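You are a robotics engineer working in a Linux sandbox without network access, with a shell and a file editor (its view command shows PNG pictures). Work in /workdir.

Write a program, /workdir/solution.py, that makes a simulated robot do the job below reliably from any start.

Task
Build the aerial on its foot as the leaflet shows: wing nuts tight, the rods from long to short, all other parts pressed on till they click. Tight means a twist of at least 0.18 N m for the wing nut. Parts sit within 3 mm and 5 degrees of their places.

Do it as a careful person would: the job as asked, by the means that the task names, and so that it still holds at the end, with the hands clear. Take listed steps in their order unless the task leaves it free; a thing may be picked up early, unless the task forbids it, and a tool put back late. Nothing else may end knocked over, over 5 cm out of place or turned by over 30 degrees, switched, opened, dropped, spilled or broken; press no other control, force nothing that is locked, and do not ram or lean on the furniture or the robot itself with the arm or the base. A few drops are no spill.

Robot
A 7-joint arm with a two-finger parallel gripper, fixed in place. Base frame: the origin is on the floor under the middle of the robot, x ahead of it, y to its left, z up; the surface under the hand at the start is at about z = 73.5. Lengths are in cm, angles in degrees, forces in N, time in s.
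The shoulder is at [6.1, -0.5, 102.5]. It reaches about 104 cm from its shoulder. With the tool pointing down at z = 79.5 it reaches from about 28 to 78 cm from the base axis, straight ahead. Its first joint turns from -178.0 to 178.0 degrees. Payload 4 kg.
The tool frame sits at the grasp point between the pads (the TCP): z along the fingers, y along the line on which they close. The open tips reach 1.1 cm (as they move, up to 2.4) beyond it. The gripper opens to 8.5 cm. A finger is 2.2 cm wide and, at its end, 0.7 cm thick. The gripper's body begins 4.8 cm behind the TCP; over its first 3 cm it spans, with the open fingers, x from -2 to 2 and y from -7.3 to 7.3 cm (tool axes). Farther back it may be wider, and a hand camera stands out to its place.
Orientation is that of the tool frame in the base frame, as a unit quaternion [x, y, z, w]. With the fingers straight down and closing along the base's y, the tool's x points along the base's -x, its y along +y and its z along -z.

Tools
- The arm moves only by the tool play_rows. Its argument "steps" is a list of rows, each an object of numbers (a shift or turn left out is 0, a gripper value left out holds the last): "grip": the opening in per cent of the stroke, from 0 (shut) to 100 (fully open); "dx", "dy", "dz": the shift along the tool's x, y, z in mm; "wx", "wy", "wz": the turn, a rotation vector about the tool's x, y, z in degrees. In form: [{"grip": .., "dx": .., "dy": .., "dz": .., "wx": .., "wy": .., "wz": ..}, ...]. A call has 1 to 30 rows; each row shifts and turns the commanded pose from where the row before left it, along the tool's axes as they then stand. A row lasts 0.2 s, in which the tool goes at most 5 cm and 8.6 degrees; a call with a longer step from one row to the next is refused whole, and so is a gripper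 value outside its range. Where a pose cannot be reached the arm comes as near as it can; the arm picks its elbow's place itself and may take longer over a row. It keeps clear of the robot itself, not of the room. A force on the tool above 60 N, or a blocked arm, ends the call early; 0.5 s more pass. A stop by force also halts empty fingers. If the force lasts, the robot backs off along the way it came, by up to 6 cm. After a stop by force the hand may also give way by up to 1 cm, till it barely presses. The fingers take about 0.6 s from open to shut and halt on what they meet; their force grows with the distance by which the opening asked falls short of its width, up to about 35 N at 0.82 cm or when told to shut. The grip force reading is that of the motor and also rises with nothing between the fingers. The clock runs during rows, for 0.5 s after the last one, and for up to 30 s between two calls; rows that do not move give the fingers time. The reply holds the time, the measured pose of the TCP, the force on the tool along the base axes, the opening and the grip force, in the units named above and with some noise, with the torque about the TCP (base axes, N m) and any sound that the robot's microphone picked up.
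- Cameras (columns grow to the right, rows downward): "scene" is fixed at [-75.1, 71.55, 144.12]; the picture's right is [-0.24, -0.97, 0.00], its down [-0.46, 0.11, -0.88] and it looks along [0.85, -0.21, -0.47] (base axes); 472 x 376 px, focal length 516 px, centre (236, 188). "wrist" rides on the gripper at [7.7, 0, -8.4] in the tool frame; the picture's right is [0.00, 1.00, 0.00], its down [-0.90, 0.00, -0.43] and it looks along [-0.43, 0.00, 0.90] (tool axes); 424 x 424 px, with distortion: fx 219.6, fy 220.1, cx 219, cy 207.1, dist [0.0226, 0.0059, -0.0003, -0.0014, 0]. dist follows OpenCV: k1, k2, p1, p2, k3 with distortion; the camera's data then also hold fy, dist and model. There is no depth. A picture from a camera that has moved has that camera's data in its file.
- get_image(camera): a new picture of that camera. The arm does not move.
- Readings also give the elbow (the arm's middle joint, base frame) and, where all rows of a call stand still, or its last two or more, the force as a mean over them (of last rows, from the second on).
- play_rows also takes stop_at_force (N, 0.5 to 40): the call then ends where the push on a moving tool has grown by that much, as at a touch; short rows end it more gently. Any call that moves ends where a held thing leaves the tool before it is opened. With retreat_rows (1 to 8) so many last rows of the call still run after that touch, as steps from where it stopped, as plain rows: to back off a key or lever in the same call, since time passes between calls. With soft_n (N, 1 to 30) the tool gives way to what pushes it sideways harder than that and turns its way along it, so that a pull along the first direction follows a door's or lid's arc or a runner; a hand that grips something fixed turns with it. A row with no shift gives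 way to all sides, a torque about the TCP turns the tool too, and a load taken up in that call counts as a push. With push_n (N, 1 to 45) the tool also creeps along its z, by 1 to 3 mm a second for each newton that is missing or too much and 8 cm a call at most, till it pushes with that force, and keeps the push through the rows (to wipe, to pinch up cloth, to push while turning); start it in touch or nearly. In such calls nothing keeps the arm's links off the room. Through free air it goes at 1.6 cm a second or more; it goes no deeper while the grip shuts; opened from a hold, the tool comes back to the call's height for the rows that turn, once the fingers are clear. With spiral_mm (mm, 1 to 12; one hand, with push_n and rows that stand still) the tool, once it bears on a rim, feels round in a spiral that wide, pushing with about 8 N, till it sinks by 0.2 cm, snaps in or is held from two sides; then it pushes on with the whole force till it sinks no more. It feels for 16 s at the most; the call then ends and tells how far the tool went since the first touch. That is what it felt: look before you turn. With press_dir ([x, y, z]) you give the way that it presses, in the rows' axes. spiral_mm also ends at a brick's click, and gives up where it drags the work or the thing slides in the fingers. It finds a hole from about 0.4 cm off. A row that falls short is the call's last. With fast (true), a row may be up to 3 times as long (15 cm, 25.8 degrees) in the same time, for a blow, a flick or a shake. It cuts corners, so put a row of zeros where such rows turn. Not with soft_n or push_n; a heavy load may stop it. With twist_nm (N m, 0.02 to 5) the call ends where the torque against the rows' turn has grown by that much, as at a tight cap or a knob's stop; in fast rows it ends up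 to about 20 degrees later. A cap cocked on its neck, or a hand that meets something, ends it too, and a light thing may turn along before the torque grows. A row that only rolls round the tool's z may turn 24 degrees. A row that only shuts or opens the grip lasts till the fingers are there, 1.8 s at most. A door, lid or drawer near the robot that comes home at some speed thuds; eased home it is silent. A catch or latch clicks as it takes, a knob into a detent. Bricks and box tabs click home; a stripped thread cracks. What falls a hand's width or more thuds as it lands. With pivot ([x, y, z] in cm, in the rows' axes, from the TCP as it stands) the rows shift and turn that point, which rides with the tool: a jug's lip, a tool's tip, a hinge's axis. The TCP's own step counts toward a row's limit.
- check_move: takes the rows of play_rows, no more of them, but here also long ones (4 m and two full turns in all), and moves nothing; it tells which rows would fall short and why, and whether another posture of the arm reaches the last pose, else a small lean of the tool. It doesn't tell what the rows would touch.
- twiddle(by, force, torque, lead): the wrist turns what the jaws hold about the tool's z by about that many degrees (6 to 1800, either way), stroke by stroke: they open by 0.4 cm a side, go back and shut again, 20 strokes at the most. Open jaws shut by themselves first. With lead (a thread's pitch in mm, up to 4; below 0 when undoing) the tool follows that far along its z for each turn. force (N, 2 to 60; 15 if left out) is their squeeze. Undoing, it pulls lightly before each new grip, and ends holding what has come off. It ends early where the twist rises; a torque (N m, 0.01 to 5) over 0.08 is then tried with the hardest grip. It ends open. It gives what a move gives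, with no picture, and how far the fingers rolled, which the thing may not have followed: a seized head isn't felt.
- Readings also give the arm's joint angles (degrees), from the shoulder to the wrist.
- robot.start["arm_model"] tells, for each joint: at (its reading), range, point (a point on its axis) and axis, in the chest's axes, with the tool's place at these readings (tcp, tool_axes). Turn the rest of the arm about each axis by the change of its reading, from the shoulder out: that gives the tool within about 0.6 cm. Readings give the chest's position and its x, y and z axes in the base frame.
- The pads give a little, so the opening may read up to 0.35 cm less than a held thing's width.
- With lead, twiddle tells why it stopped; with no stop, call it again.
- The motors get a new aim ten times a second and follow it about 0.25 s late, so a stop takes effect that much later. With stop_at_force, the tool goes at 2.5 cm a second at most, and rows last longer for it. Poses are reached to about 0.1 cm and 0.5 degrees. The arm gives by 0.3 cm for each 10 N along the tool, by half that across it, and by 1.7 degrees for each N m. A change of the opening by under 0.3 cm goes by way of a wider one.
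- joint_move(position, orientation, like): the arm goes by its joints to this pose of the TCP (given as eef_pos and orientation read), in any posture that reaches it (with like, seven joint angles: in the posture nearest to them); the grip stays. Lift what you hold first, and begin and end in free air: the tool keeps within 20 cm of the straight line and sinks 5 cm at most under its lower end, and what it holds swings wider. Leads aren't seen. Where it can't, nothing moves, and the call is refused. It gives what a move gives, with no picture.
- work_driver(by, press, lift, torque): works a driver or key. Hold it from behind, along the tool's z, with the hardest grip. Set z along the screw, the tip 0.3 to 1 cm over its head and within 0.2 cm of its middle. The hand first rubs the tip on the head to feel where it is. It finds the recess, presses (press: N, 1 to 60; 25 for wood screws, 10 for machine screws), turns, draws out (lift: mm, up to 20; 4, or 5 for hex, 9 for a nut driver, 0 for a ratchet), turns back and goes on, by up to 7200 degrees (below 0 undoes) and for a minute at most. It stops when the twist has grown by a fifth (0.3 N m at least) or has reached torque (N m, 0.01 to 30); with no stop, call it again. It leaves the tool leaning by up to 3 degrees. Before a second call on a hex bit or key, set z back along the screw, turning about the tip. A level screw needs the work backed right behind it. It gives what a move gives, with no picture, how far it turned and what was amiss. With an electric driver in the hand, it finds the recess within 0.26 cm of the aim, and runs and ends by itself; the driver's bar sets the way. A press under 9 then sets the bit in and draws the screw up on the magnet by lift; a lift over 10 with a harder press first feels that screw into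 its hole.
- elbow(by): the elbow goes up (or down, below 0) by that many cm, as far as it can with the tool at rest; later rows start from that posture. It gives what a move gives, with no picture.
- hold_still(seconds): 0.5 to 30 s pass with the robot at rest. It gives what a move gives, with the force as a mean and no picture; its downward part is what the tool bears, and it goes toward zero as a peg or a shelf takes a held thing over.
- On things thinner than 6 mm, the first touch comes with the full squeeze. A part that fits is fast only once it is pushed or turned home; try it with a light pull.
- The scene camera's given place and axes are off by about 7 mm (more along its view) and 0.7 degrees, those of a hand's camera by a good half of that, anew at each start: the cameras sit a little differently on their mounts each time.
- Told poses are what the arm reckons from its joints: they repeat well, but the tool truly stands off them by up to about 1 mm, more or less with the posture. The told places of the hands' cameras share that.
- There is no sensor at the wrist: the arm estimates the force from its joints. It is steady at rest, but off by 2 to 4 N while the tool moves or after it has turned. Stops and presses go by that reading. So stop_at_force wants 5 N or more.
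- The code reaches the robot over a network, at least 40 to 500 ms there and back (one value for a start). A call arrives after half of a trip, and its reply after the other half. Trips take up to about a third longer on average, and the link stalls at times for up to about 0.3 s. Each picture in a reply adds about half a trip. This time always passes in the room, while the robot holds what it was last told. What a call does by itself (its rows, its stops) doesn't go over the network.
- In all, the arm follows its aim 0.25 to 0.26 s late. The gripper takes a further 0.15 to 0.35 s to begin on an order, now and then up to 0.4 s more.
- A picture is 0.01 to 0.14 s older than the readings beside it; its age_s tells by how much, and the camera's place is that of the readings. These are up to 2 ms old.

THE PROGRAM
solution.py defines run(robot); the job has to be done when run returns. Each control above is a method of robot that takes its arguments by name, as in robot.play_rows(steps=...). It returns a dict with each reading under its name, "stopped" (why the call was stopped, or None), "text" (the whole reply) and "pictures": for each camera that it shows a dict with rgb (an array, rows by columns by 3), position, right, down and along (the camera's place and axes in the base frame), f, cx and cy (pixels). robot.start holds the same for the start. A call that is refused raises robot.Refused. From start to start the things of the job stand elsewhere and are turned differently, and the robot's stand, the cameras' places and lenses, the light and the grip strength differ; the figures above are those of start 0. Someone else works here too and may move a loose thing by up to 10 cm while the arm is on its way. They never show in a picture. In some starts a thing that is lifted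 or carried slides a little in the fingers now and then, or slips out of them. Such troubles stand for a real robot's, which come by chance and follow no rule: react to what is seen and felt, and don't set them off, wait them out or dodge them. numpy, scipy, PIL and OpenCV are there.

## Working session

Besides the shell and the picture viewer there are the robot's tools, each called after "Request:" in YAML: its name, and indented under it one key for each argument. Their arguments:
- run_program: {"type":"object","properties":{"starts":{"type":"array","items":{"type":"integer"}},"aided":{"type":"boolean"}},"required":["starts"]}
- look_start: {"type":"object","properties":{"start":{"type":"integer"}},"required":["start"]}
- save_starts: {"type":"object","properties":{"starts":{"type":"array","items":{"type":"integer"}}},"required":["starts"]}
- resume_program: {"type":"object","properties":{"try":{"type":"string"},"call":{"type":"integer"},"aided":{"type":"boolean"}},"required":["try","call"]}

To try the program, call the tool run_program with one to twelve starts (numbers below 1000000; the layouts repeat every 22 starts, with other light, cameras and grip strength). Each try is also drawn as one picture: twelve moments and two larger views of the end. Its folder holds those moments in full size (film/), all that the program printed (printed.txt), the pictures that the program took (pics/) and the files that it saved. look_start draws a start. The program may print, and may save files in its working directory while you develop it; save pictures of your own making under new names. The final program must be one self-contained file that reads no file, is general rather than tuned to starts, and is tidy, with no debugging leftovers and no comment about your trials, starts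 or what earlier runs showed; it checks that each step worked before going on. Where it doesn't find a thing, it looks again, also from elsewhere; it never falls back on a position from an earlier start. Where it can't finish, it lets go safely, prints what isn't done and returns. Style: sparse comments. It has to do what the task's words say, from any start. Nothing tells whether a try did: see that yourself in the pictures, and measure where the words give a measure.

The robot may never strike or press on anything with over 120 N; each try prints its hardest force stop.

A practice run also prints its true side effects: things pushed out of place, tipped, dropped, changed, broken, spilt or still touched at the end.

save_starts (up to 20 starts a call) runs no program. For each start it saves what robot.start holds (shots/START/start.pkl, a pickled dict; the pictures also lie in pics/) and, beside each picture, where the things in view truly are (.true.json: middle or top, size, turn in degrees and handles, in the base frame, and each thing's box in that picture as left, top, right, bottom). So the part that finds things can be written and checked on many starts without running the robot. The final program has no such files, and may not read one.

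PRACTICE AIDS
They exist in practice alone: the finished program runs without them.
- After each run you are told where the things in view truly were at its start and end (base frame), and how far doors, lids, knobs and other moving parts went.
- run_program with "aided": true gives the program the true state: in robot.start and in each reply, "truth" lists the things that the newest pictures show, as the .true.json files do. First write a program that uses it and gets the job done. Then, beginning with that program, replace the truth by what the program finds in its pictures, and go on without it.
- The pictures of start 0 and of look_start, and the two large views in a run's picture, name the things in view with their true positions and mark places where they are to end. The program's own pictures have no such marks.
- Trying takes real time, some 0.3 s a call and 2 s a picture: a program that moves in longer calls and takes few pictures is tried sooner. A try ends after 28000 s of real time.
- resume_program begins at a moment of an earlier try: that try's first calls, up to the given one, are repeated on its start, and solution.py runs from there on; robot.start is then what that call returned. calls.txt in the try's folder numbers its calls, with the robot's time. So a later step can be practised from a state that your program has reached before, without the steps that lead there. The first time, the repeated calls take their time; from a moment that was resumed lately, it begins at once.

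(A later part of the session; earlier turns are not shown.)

View /workdir/v/a.png

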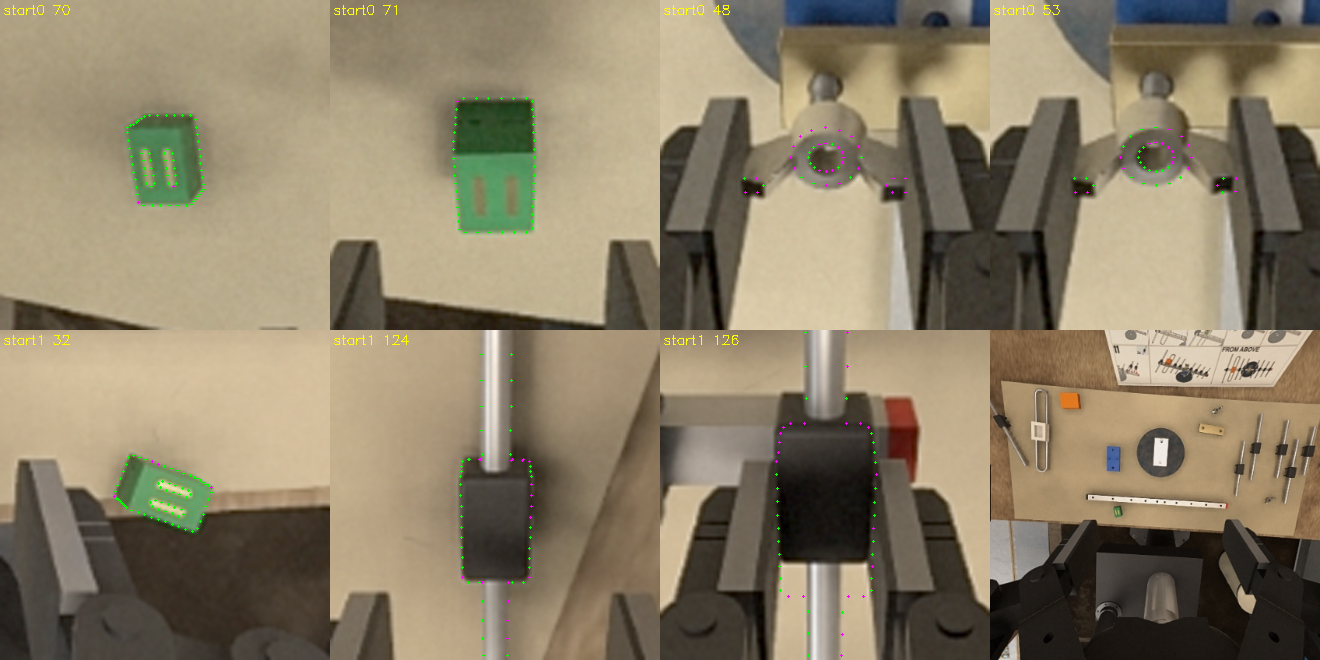

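```bash
cd /workdir && wc -l src/*.py && cat src/a_geo.py src/b_see.py
```

```text
  246 src/a_geo.py
  254 src/b_see.py
  199 src/c_arm.py
  306 src/d_parts.py
  173 src/e_plan.py
  436 src/f_job.py
   54 src/z_dev.py
 1668 total
"""Builds the television aerial on its foot, by the wrist camera and by touch.

Lengths are in cm, angles in degrees. A pose is a 4x4 matrix; a box is the 4x4
matrix that maps the cube [-1, 1]^3 onto it.
"""
import copy
import functools
import itertools

import cv2
import numpy as np
from numpy.linalg import inv, norm
from scipy.spatial.transform import Rotation

X, Y, Z = np.eye(3)
CUBE = np.array(list(itertools.product((-1., 1.), repeat=3)))


def first(items):
    return items[0]


# ---------------------------------------------------------------- geometry

def pose(place=(0, 0, 0), rotation=(0, 0, 0)):
    T = np.eye(4)
    T[:3, :3] = cv2.Rodrigues(np.radians(np.asarray(rotation, float)))[0]
    T[:3, 3] = place
    return T


def turn(rotation):
    return pose(rotation=rotation)


def frame(place, y, z):
    x, z = unit(np.cross(y, z)), unit(np.array(z))
    return np.r_[np.c_[x, np.cross(z, x), z, place], [[0, 0, 0, 1]]]


def raised(T, height):
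    return pose(height * Z) @ T


def moved_to(T, place):
    T = T.copy()
    T[:3, 3] = place
    return T


def apply(T, points):
    return np.asarray(points) @ T[:3, :3].T + T[:3, 3]


def unit(v):
    return v / np.maximum(norm(v, axis=-1, keepdims=True), 1e-9)


def rotation_of(T):
    return Rotation.from_matrix(T[:3, :3]).as_rotvec(degrees=True)


def angle(a, b):
    return np.degrees(np.arctan2(norm(np.cross(a, b)), np.dot(a, b)))


def swing(a, b):
    """The shortest turn from direction a to direction b, as a rotation vector."""
    return unit(np.cross(a, b)) * angle(a, b)


def bearing(v):
    return np.degrees(np.arctan2(v[1], v[0]))


def wrap(a, period=360):
    return (a + period / 2) % period - period / 2


def apart(A, B):
    return norm(A[:3, 3] - B[:3, 3]), norm(rotation_of(inv(A) @ B))


def between(A, B, share):
    T = A @ turn(rotation_of(inv(A) @ B) * share)
    return moved_to(T, A[:3, 3] + (B[:3, 3] - A[:3, 3]) * share)


def stepped(poses, step, degrees=8):
    way = [poses[0]]
    for A, B in zip(poses, poses[1:]):
        count = int(max(np.divide(apart(A, B), (step, degrees)))) + 1
        way += [between(A, B, (i + 1) / count) for i in range(count)]
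    return way


def box(low, high):
    low, high = np.array(low, float), np.array(high, float)
    return pose((low + high) / 2) @ np.diag([*abs(high - low) / 2, 1])


def bar(a, b, half_x, half_y):
    a, b = np.array(a, float), np.array(b, float)
    return pose((a + b) / 2, swing(Z, b - a)) @ np.diag([half_x, half_y, norm(b - a) / 2, 1])


def joined(groups):
    return np.concatenate([np.zeros((0, 4, 4)), *groups])


def corners(boxes):
    return np.vstack([apply(b, CUBE) for b in boxes])


def crossings(eye, points, boxes):
    """Where each line of sight enters each box: 0 at the eye, 1 at the point, inf if never."""
    B = inv(boxes)
    start = (B[:, :3, :3] @ eye + B[:, :3, 3])[:, :, None]
    step = B[:, :3, :3] @ (points - eye).T + 1e-12
    a, b = (-1 - start) / step, (1 - start) / step
    near, far = np.minimum(a, b).max(1), np.maximum(a, b).min(1)
    return np.where((near < far) & (far > 0), near, np.inf)


def gap(these, those, most=3.):
    """The clearance between two sets of boxes, by separating axes."""
    spread = [abs(b[:, :3, :3]).sum(2) for b in (these, those)]
    offset = these[:, None, :3, 3] - those[None, :, :3, 3]
    i, j = np.nonzero((abs(offset) - spread[0][:, None] - spread[1][None]).max(2) < most)
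    if not len(i):
        return most
    a, b = these[i, :3, :3].swapaxes(1, 2), those[j, :3, :3].swapaxes(1, 2)
    sides = np.concatenate([a, b], 1)
    mixed = np.cross(unit(a)[:, :, None], unit(b)[:, None]).reshape(-1, 9, 3) + 1e-7
    axes = unit(np.concatenate([sides, mixed], 1))
    room = abs(axes @ offset[i, j, :, None])[..., 0] - abs(axes @ sides.swapaxes(1, 2)).sum(2)
    return min(room.max(1).min(), most)


# ---------------------------------------------------------------- shapes

def samples(points, along, face1, face2, radius=0., sharp=False):
    """Rows of edge points. Sharp edges show against their own part too."""
    columns = np.broadcast_arrays(points, along, face1, face2)
    return np.hstack([*columns, np.tile([radius, sharp], (len(points), 1))])


def spaced(a, b, step):
    count = max(1, round(norm(b - a) / step))
    return a + (b - a) * ((np.arange(count) + .5) / count)[:, None]


def circle(count, axis=Z):
    t = np.arange(count) * 2 * np.pi / count
    return apply(turn(swing(Z, axis)), np.c_[np.cos(t), np.sin(t), 0 * t])


def block(low, high, step=.4, sharp=False):
    B, edges = box(low, high), []
    for d, a, b in ((X, Y, Z), (Y, Z, X), (Z, X, Y)):
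        for m, n in itertools.product((a, -a), (b, -b)):
            edges.append(samples(spaced(*apply(B, [m + n - d, m + n + d]), step), d, m, n, 0, sharp))
    return edges, [B]


def tube(path, radius, step=.6, sharp=False, ends=8):
    path, edges, solids = np.array(path, float), [], []
    for a, b in zip(path, path[1:]):
        edges += [samples(spaced(a, b, step), unit(b - a), 0, 0, r, sharp) for r in (radius, -radius)]
        solids.append(bar(a, b, .68 * radius, .68 * radius))
    for end, inner in (path[:2], path[:-3:-1]) if ends else ():
        axis = unit(end - inner)
        out = circle(ends, axis)
        edges.append(samples(end + radius * out, np.cross(axis, out), axis, out, 0, sharp))
    return edges, solids


def disc(radius, height, count, sharp=False):
    edges, _ = tube([0 * Z, height * Z], radius, sharp=sharp, ends=count)
    slab = box((-.96 * radius, -.26 * radius, 0), (.96 * radius, .26 * radius, height))
    return edges, [turn(a * Z) @ slab for a in range(0, 180, 30)]


def ring(centre, radius, face=Z, count=10):
    out = circle(count, face)
    return [samples(centre + radius * out, np.cross(face, out), face, face, 0, True)], []


def patch(x0, y0, x1, y1, z, face=Z, step=.4):
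    c = np.array([(x0, y0, z), (x1, y0, z), (x1, y1, z), (x0, y1, z), (x0, y0, z)], float)
    return [samples(spaced(a, b, step), unit(b - a), face, face, 0, True) for a, b in zip(c, c[1:])], []


def bores(places, radius, height):
    return [ring((x, y, z), radius, face) for x, y in places for z, face in ((height, Z), (0, -Z))]


def solid(*boxes):
    return [], list(boxes)


class Shape:
    def __init__(self, *pieces):
        self.edges = np.vstack([e for edges, _ in pieces for e in edges])
        self.solids = np.array([b for _, solids in pieces for b in solids])
        self.corners = corners(self.solids)
        self.middle = self.solids[0, :3, 3]


SIDES = (-1, 1)
ROD_AXIS, DISC_HEIGHT = 1.55, 1.6
STUDS = [(0, -2.5), (0, 2.5)]
BOOM_HOLES = [(u, 0) for u in (-20, -14.2, -8.8, -4.6, -1.1, 1.1, 4.6, 9, 13.4, 17.8)]


def clip_legs(half):
    return [block((-half, s * .8, 0), (half, s * 1.1, .85), .3) for s in SIDES]


def rod_shape(length, ends=8):
    return Shape(block((-.86, -1.45, .85), (.86, 1.45, 2.17), .3), *clip_legs(.86),
                 tube([(0, s * (length / 2 - .07), ROD_AXIS) for s in SIDES], .35, ends=ends))


def loop_path(side):
    t = np.linspace(0, np.pi, 9)
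    bend = np.c_[1.4 * np.cos(t), side * (9.2 + 1.4 * np.sin(t)), 1.22 + 0 * t]
    return [(1.4, side * 2.4, 1.22), *bend, (-1.4, side * 2.4, 1.22)]


FOOT = Shape(disc(6.78, 1., 64), patch(-1.7, -3.4, 1.7, 3.4, 6.6),
             solid(*disc(5.9, DISC_HEIGHT, 0)[1], box((-1, -1, 1), (1, 1, 6)), box((-1.7, -3.4, 5.9), (1.7, 3.4, 6.6))),
             *[tube([(x, y, 6.6), (x, y, 10.8)], .29, .3, True) for x, y in STUDS])
SADDLE = Shape(block((-1.8, -3.5, 0), (1.8, 3.5, .8), sharp=True), *bores(STUDS, .34, .8),
               solid(box((-1.35, -.25, .8), (1.35, .25, 1.5))))
BOOM = Shape(block((-22.07, -.75, 0), (19.93, .75, 1.5), 1.5, True), *bores(BOOM_HOLES, .3, 1.5),
             patch(19.3, -.75, 19.93, .75, 1.5), patch(-22.07, -.75, -21.44, .75, 1.5))
PLATE = Shape(block((-1.1, -3.5, 0), (1.1, 3.5, .9), sharp=True), *bores(STUDS, .33, .9))
NUT = Shape(solid(box((-.42, -.42, 0), (.42, .42, 1))), ring(Z, .32, count=16), ring(Z, .65, count=16),
            *[patch(s * 1.07, -.15, s * 1.5, .15, 1.8, step=.2) for s in SIDES],
            solid(*[box((s * 1.07, -.15, .7), (s * 1.5, .15, 1.8)) for s in SIDES]))
DIPOLE = Shape(block((-1.8, -2.3, .85), (1.8, 2.3, 2.5), sharp=True), *clip_legs(1.8),
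               patch(-1, -1.5, 1, 1.5, 2.5), *[tube(loop_path(s), .3, ends=0) for s in SIDES])
BALUN = Shape(block((-.95, -1.45, 0), (.95, 1.45, 2), .3),
              *[patch(s * .27, -.7, s * .55, .7, 2, step=.3) for s in SIDES])
COVER = Shape(block((-1.8, -2.3, 0), (1.8, 2.3, 1.5)))


# ---------------------------------------------------------------- pictures

class Camera:
    """What is learned about the wrist camera: its true seat and the board's colour."""

    def __init__(self):
        self.seat = np.zeros(6)
        self.white = np.array([165., 145., 110.], np.float32)


def tones(rgb, light):
    """Brightness, blueness and greenness; on the board the last two are 0 in any shade."""
    r, g, b = np.moveaxis(rgb, -1, 0)
    return np.stack([(r + g + b) / 3, b - r, 1.2 * g - .6 * (r + b)], -1) / (light[..., None] + .1)


def blur(image, sigma):
    return cv2.GaussianBlur(image, (0, 0), sigma)


def sample(image, pixels, mode=cv2.INTER_LINEAR):
    pixels = pixels.astype(np.float32)
    return cv2.remap(image, pixels[..., 0], pixels[..., 1], mode, borderMode=cv2.BORDER_REPLICATE)


def told_place(picture):
    return frame(picture['position'], picture['down'], picture['along'])


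class Shot:
    def __init__(self, picture, camera, tool, hand, carried=()):
        self.camera, self.tool, self.hand = camera, tool, hand
        self.in_front = tool @ joined([hand, *carried])
        self.focal = np.array([picture['f'], picture.get('fy', picture['f'])])
        self.centre = np.array([picture['cx'], picture['cy']])
        self.size = np.array(picture['rgb'].shape[1::-1])
        K = np.r_[np.c_[np.diag(self.focal), self.centre], [Z]]
        lens = np.array(picture.get('dist', np.zeros(5)), float)
        maps = cv2.initUndistortRectifyMap(K, lens, None, K, tuple(self.size), cv2.CV_32FC1)
        self.rgb = sample(picture['rgb'].astype(np.float32), np.dstack(maps), cv2.INTER_CUBIC).clip(0)
        self.told, self._grain = told_place(picture), None

    def in_tool_frame(self):
        other = copy.copy(self)
        other.told, other.in_front = inv(self.tool) @ self.told, self.hand
        return other

    @property
    def place(self):
        return self.told @ pose(self.camera.seat[:3], self.camera.seat[3:])

    def project(self, points, place=None):
        q = apply(inv(self.place if place is None else place), points)
        return q[..., :2] / np.maximum(q[..., 2:], .1) * self.focal + self.centre

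    def sees(self, points, blockers=()):
        pixels = self.project(points)
        seen = ((pixels > 8) & (pixels < self.size - 9)).all(1)
        boxes = joined([self.in_front, *blockers])
        seen[seen] = (crossings(self.place[:3, 3], points[seen], boxes) > .995).all(0)
        return seen

    def at_height(self, point, z):
        eye = self.place[:3, 3]
        return eye + (point - eye) * (z - eye[2]) / (point[2] - eye[2])

    def from_above(self, z, half, step):
        """Points of the level plane at z round the camera's aim, and the tones seen there."""
        centre = self.at_height(apply(self.place, Z - .2 * Y), z)
        u, v = np.meshgrid(*[np.arange(-half, half, step)] * 2)
        points = centre + np.stack([u, v, 0 * u], -1)
        rgb = sample(self.rgb, self.project(points)) / self.camera.white
        tone = tones(rgb, rgb.mean(2))
        tone[..., 0] = np.log(rgb.mean(2) + .1)
        return points, tone

    @property
    def grain(self):
        """Edge direction at each pixel, as a doubled angle of length 0 to 1."""
        if self._grain is None:
            rgb = blur(self.rgb, .9) / self.camera.white
            tone = tones(rgb, rgb.mean(2))
            tone[..., 0] = .25 * np.log(rgb.mean(2) + .1)
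            gy, gx = np.gradient(tone, axis=(0, 1))
            self._grain = ((gx + 1j * gy) ** 2).sum(2) / ((gx * gx + gy * gy).sum(2) + .035 ** 2)
        return self._grain


class Outline:
    """The edge points of a shape that a shot shows, with their pixels and normals."""

    def __init__(self, shape, T, shot, blockers=()):
        e = shape.edges
        eye = apply(inv(T), shot.place[:3, 3])
        ray = eye - e[:, :3]
        facing = [(e[:, k:k + 3] * ray).sum(1) > 0 for k in (6, 9)]
        keep = (facing[0] != facing[1]) | (facing[0] & (e[:, 13] > 0)) | (e[:, 12] != 0)
        e, ray = e[keep], ray[keep]
        points = e[:, :3] + e[:, 12:13] * unit(np.cross(e[:, 3:6], ray))
        own = crossings(eye, points + .03 * (e[:, 6:9] + e[:, 9:12]), shape.solids).min(0)
        keep = np.where(e[:, 13] > 0, own > 1, np.isinf(own))
        whole = max(keep.sum(), 1)
        keep[keep] = shot.sees(apply(T, points[keep]), blockers)
        self.shot, self.share = shot, keep.sum() / whole
        self.points, e = points[keep], e[keep]
        self.shiny = (e[:, 12] != 0) & (e[:, 13] == 0)
        self.detail = (e[:, 6:9] == e[:, 9:12]).all(1)
        self.pixels = shot.project(apply(T, self.points))
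        self.along = unit(shot.project(apply(T, self.points + .01 * e[:, 3:6])) - self.pixels)
        self.normals = self.along[:, ::-1] * (-1, 1)

    def slide(self, reach):
        """The best match over shifts of the whole outline, and that shift in pixels."""
        if len(self.points) < 8:
            return -1., np.zeros(2)
        steps = np.linspace(-reach, reach, 2 * int(reach / 1.5) + 3)
        shifts = np.stack(np.meshgrid(steps, steps), -1).reshape(-1, 2)
        at = np.clip(np.rint(self.pixels + shifts[:, None]).astype(int), 0, self.shot.size - 1)
        match = (self.shot.grain[at[..., 1], at[..., 0]] @ (self.normals @ (1, -1j)) ** 2).real
        return match.max() / (len(self.points) + 8), shifts[match.argmax()]

    def measure(self, reach):
        """Finds the picture's edge near each point: how far off it is and how clear."""
        if not len(self.points):
            self.offset = self.weight = self.support = np.zeros(0)
            return self
        t = np.arange(-reach - 1.5, reach + 1.6, .5)
        line = self.pixels[:, None] + t[:, None] * self.normals[:, None]
        rgb = np.array([sample(self.shot.rgb, line + s * self.along[:, None], cv2.INTER_CUBIC)
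                        for s in (-1, 0, 1)]).clip(0) / self.shot.camera.white
        light = rgb.mean((0, 2, 3))
        tone = tones(rgb, np.where(self.shiny[:, None], rgb.mean(3), light[:, None])) * (.6, 1, 1)
        across = (tone[:, :, 4:] - tone[:, :, :-4]).mean(0)
        step, t = norm(across, axis=2), t[3:-3]
        peak = (step[:, 1:-1] >= step[:, 2:]) & (step[:, 1:-1] >= step[:, :-2])
        k = (step[:, 1:-1] * peak * np.exp(-(t / reach) ** 2)).argmax(1)
        i = np.arange(len(k))
        a, b, c = step[i, k], step[i, k + 1], step[i, k + 2]
        along = np.mean([tone[2, i, k + j] - tone[0, i, k + j] for j in (1, 3, 5)], 0)
        skew = (along * across[i, k + 1]).sum(1) / (b * b + 1e-9)
        faint = np.where(self.shiny, .025, .055) + .022 / (light + .1)
        self.offset = t[k] + .25 * np.clip((a - c) / np.minimum(a - 2 * b + c, -1e-6), -1, 1)
        self.weight = peak[i, k] * b ** 3 / (b ** 3 + faint ** 3) / (1 + (skew / .45) ** 4)
        self.support = self.weight * np.exp(-.5 * (self.offset / .9) ** 2)
        return self

    def slopes(self, project):
        """How the points move across their edges with each of project's six arguments."""
        base = project(np.zeros(6))
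        return np.stack([((project(1e-3 * d) - base) * self.normals).sum(1) * 1e3 for d in np.eye(6)], 1)


def nudged(T, x, pivot):
    """T shifted by x[:3] and turned by x[3:] about the pivot, along the pivot's axes."""
    return pivot @ pose(x[:3], x[3:]) @ inv(pivot) @ T


def robust_step(slopes, offset, weight, x, slack, scale):
    step = np.zeros(len(x))
    for _ in range(5):
        w = weight / (1 + ((offset - slopes @ step) / scale) ** 2)
        step = np.linalg.solve((slopes.T * w) @ slopes + np.diag(slack ** -2.),
                               slopes.T @ (w * offset) - x / slack ** 2)
    return step


FLAT = np.array([2, 2, .01, .03, .03, 20])
LEVEL = np.array([2, 2, .3, .03, .03, 20])
FREE = np.array([2, 2, .5, 8, 8, 20])


class Fit:
    """Fits a shape to its edges in some shots. slack says how far the guess may be off."""

    def __init__(self, shape, guess, shots, slack=FLAT, blockers=(), reaches=(4, 3, 2, 2), axes=None):
        pivot = moved_to(np.eye(4) if axes is None else axes, apply(guess, shape.middle))
        x, T = np.zeros(6), guess
        for reach in reaches:
            lines = [Outline(shape, T, s, blockers).measure(reach) for s in shots]
            slopes = [o.slopes(lambda d: o.shot.project(apply(nudged(guess, x + d, pivot), o.points)))
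                      for o in lines]
            x = x + robust_step(np.vstack(slopes), np.hstack([o.offset for o in lines]),
                                np.hstack([o.weight for o in lines]), x, slack, reach / 4)
            T = nudged(guess, x, pivot)
        self.lines = [Outline(shape, T, s, blockers).measure(2) for s in shots]
        support = np.hstack([o.support for o in self.lines])
        detail = np.hstack([o.detail for o in self.lines])
        groups = [g for g in (support[detail], support[~detail]) if len(g) > 7] or [support]
        self.pose, self.share = T, sum(o.share for o in self.lines)
        self.score = np.prod([g.sum() / (len(g) + 3) for g in groups]) ** (1 / len(groups))
        self.evidence = (support - .45).sum()


def slid(shape, T, shot, reach, blockers=()):
    """The match and pose of a shape after its best level shift of up to reach."""
    outline = Outline(shape, T, shot, blockers)
    middle = apply(T, outline.points.mean(0) if len(outline.points) else shape.middle)
    depth = max(apply(inv(shot.place), middle)[2], 5)
    match, shift = outline.slide(reach * shot.focal[0] / depth)
    there = shot.at_height(middle + shot.place[:3, :2] @ (shift / shot.focal * depth), middle[2])
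    return match, pose(there - middle) @ T


def calibrate(camera, T, lines):
    """Adjusts the camera's seat till all outlines of one level thing agree on its pose."""
    x, pivot = np.r_[camera.seat, np.zeros(6)], pose(T[:3, 3])
    for scale in (8, 3, 1, .5):
        slopes, offsets = [], []
        for o in lines:
            points = apply(nudged(T, x[6:], pivot), o.points)
            by_seat = o.slopes(lambda d: o.shot.project(points, o.shot.place @ pose(d[:3], d[3:])))
            by_pose = o.slopes(lambda d: o.shot.project(apply(nudged(T, x[6:] + d, pivot), o.points)))
            slopes.append(np.c_[by_seat, by_pose])
            offsets.append(o.offset + ((o.pixels - o.shot.project(points)) * o.normals).sum(1))
        x = x + robust_step(np.vstack(slopes), np.hstack(offsets), np.hstack([o.weight for o in lines]),
                            x, np.r_[[.4] * 6, FLAT], scale)
        camera.seat = x[:6]
    return nudged(T, x[6:], pivot)


def calibrated_foot(camera, T, shots):
    for _ in range(2):
        fits = [Fit(FOOT, slid(FOOT, T, s, 1.5)[1], [s], LEVEL) for s in shots]
        log('cal', *[f.score for f in fits]) #DEV
        lines = [f.lines[0] for f in fits if f.score > .45]
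        if len(lines) < len(shots) - 1:
            raise Trouble('the foot is not seen clearly from all sides')
        T = calibrate(camera, T, lines)
    return T


# Blobs that hint at a part: weights of the three tones, radius, least strength.
BLUE = (0, 1, 0), 2.3, .15
ORANGE = (0, -1, 0), 1.6, .1
GREEN = (0, 0, 1), 1.1, .06
RED = (0, -.5, -1), .5, .1
BLACK = (-1, .5, 0), 1., .1
HOLE = (-1, 0, 0), .24, .07
PALE = (0, 1, 0), 1.5, .025
STEEL = (0, 1, 0), .55, .02
DISC = (-1, 1, 0), 5.5, .1


def blobs(shot, cue, z):
    """Where a shot shows such blobs, as points at height z."""
    weights, radius, least = cue
    step = min(radius / 2, .4)
    points, tone = shot.from_above(z, 1.2 * (shot.place[2, 3] - z), step)
    smooth = blur(tone @ np.float32(weights), radius / step)
    (yy, yx), (_, xx) = [np.gradient(g * (radius / step) ** 2) for g in np.gradient(smooth)]
    strength = np.sqrt(np.maximum(xx * yy - yx ** 2, 0)) * (xx < 0)
    return points[(strength > least) & (strength == cv2.dilate(strength, np.ones((7, 7))))]
```

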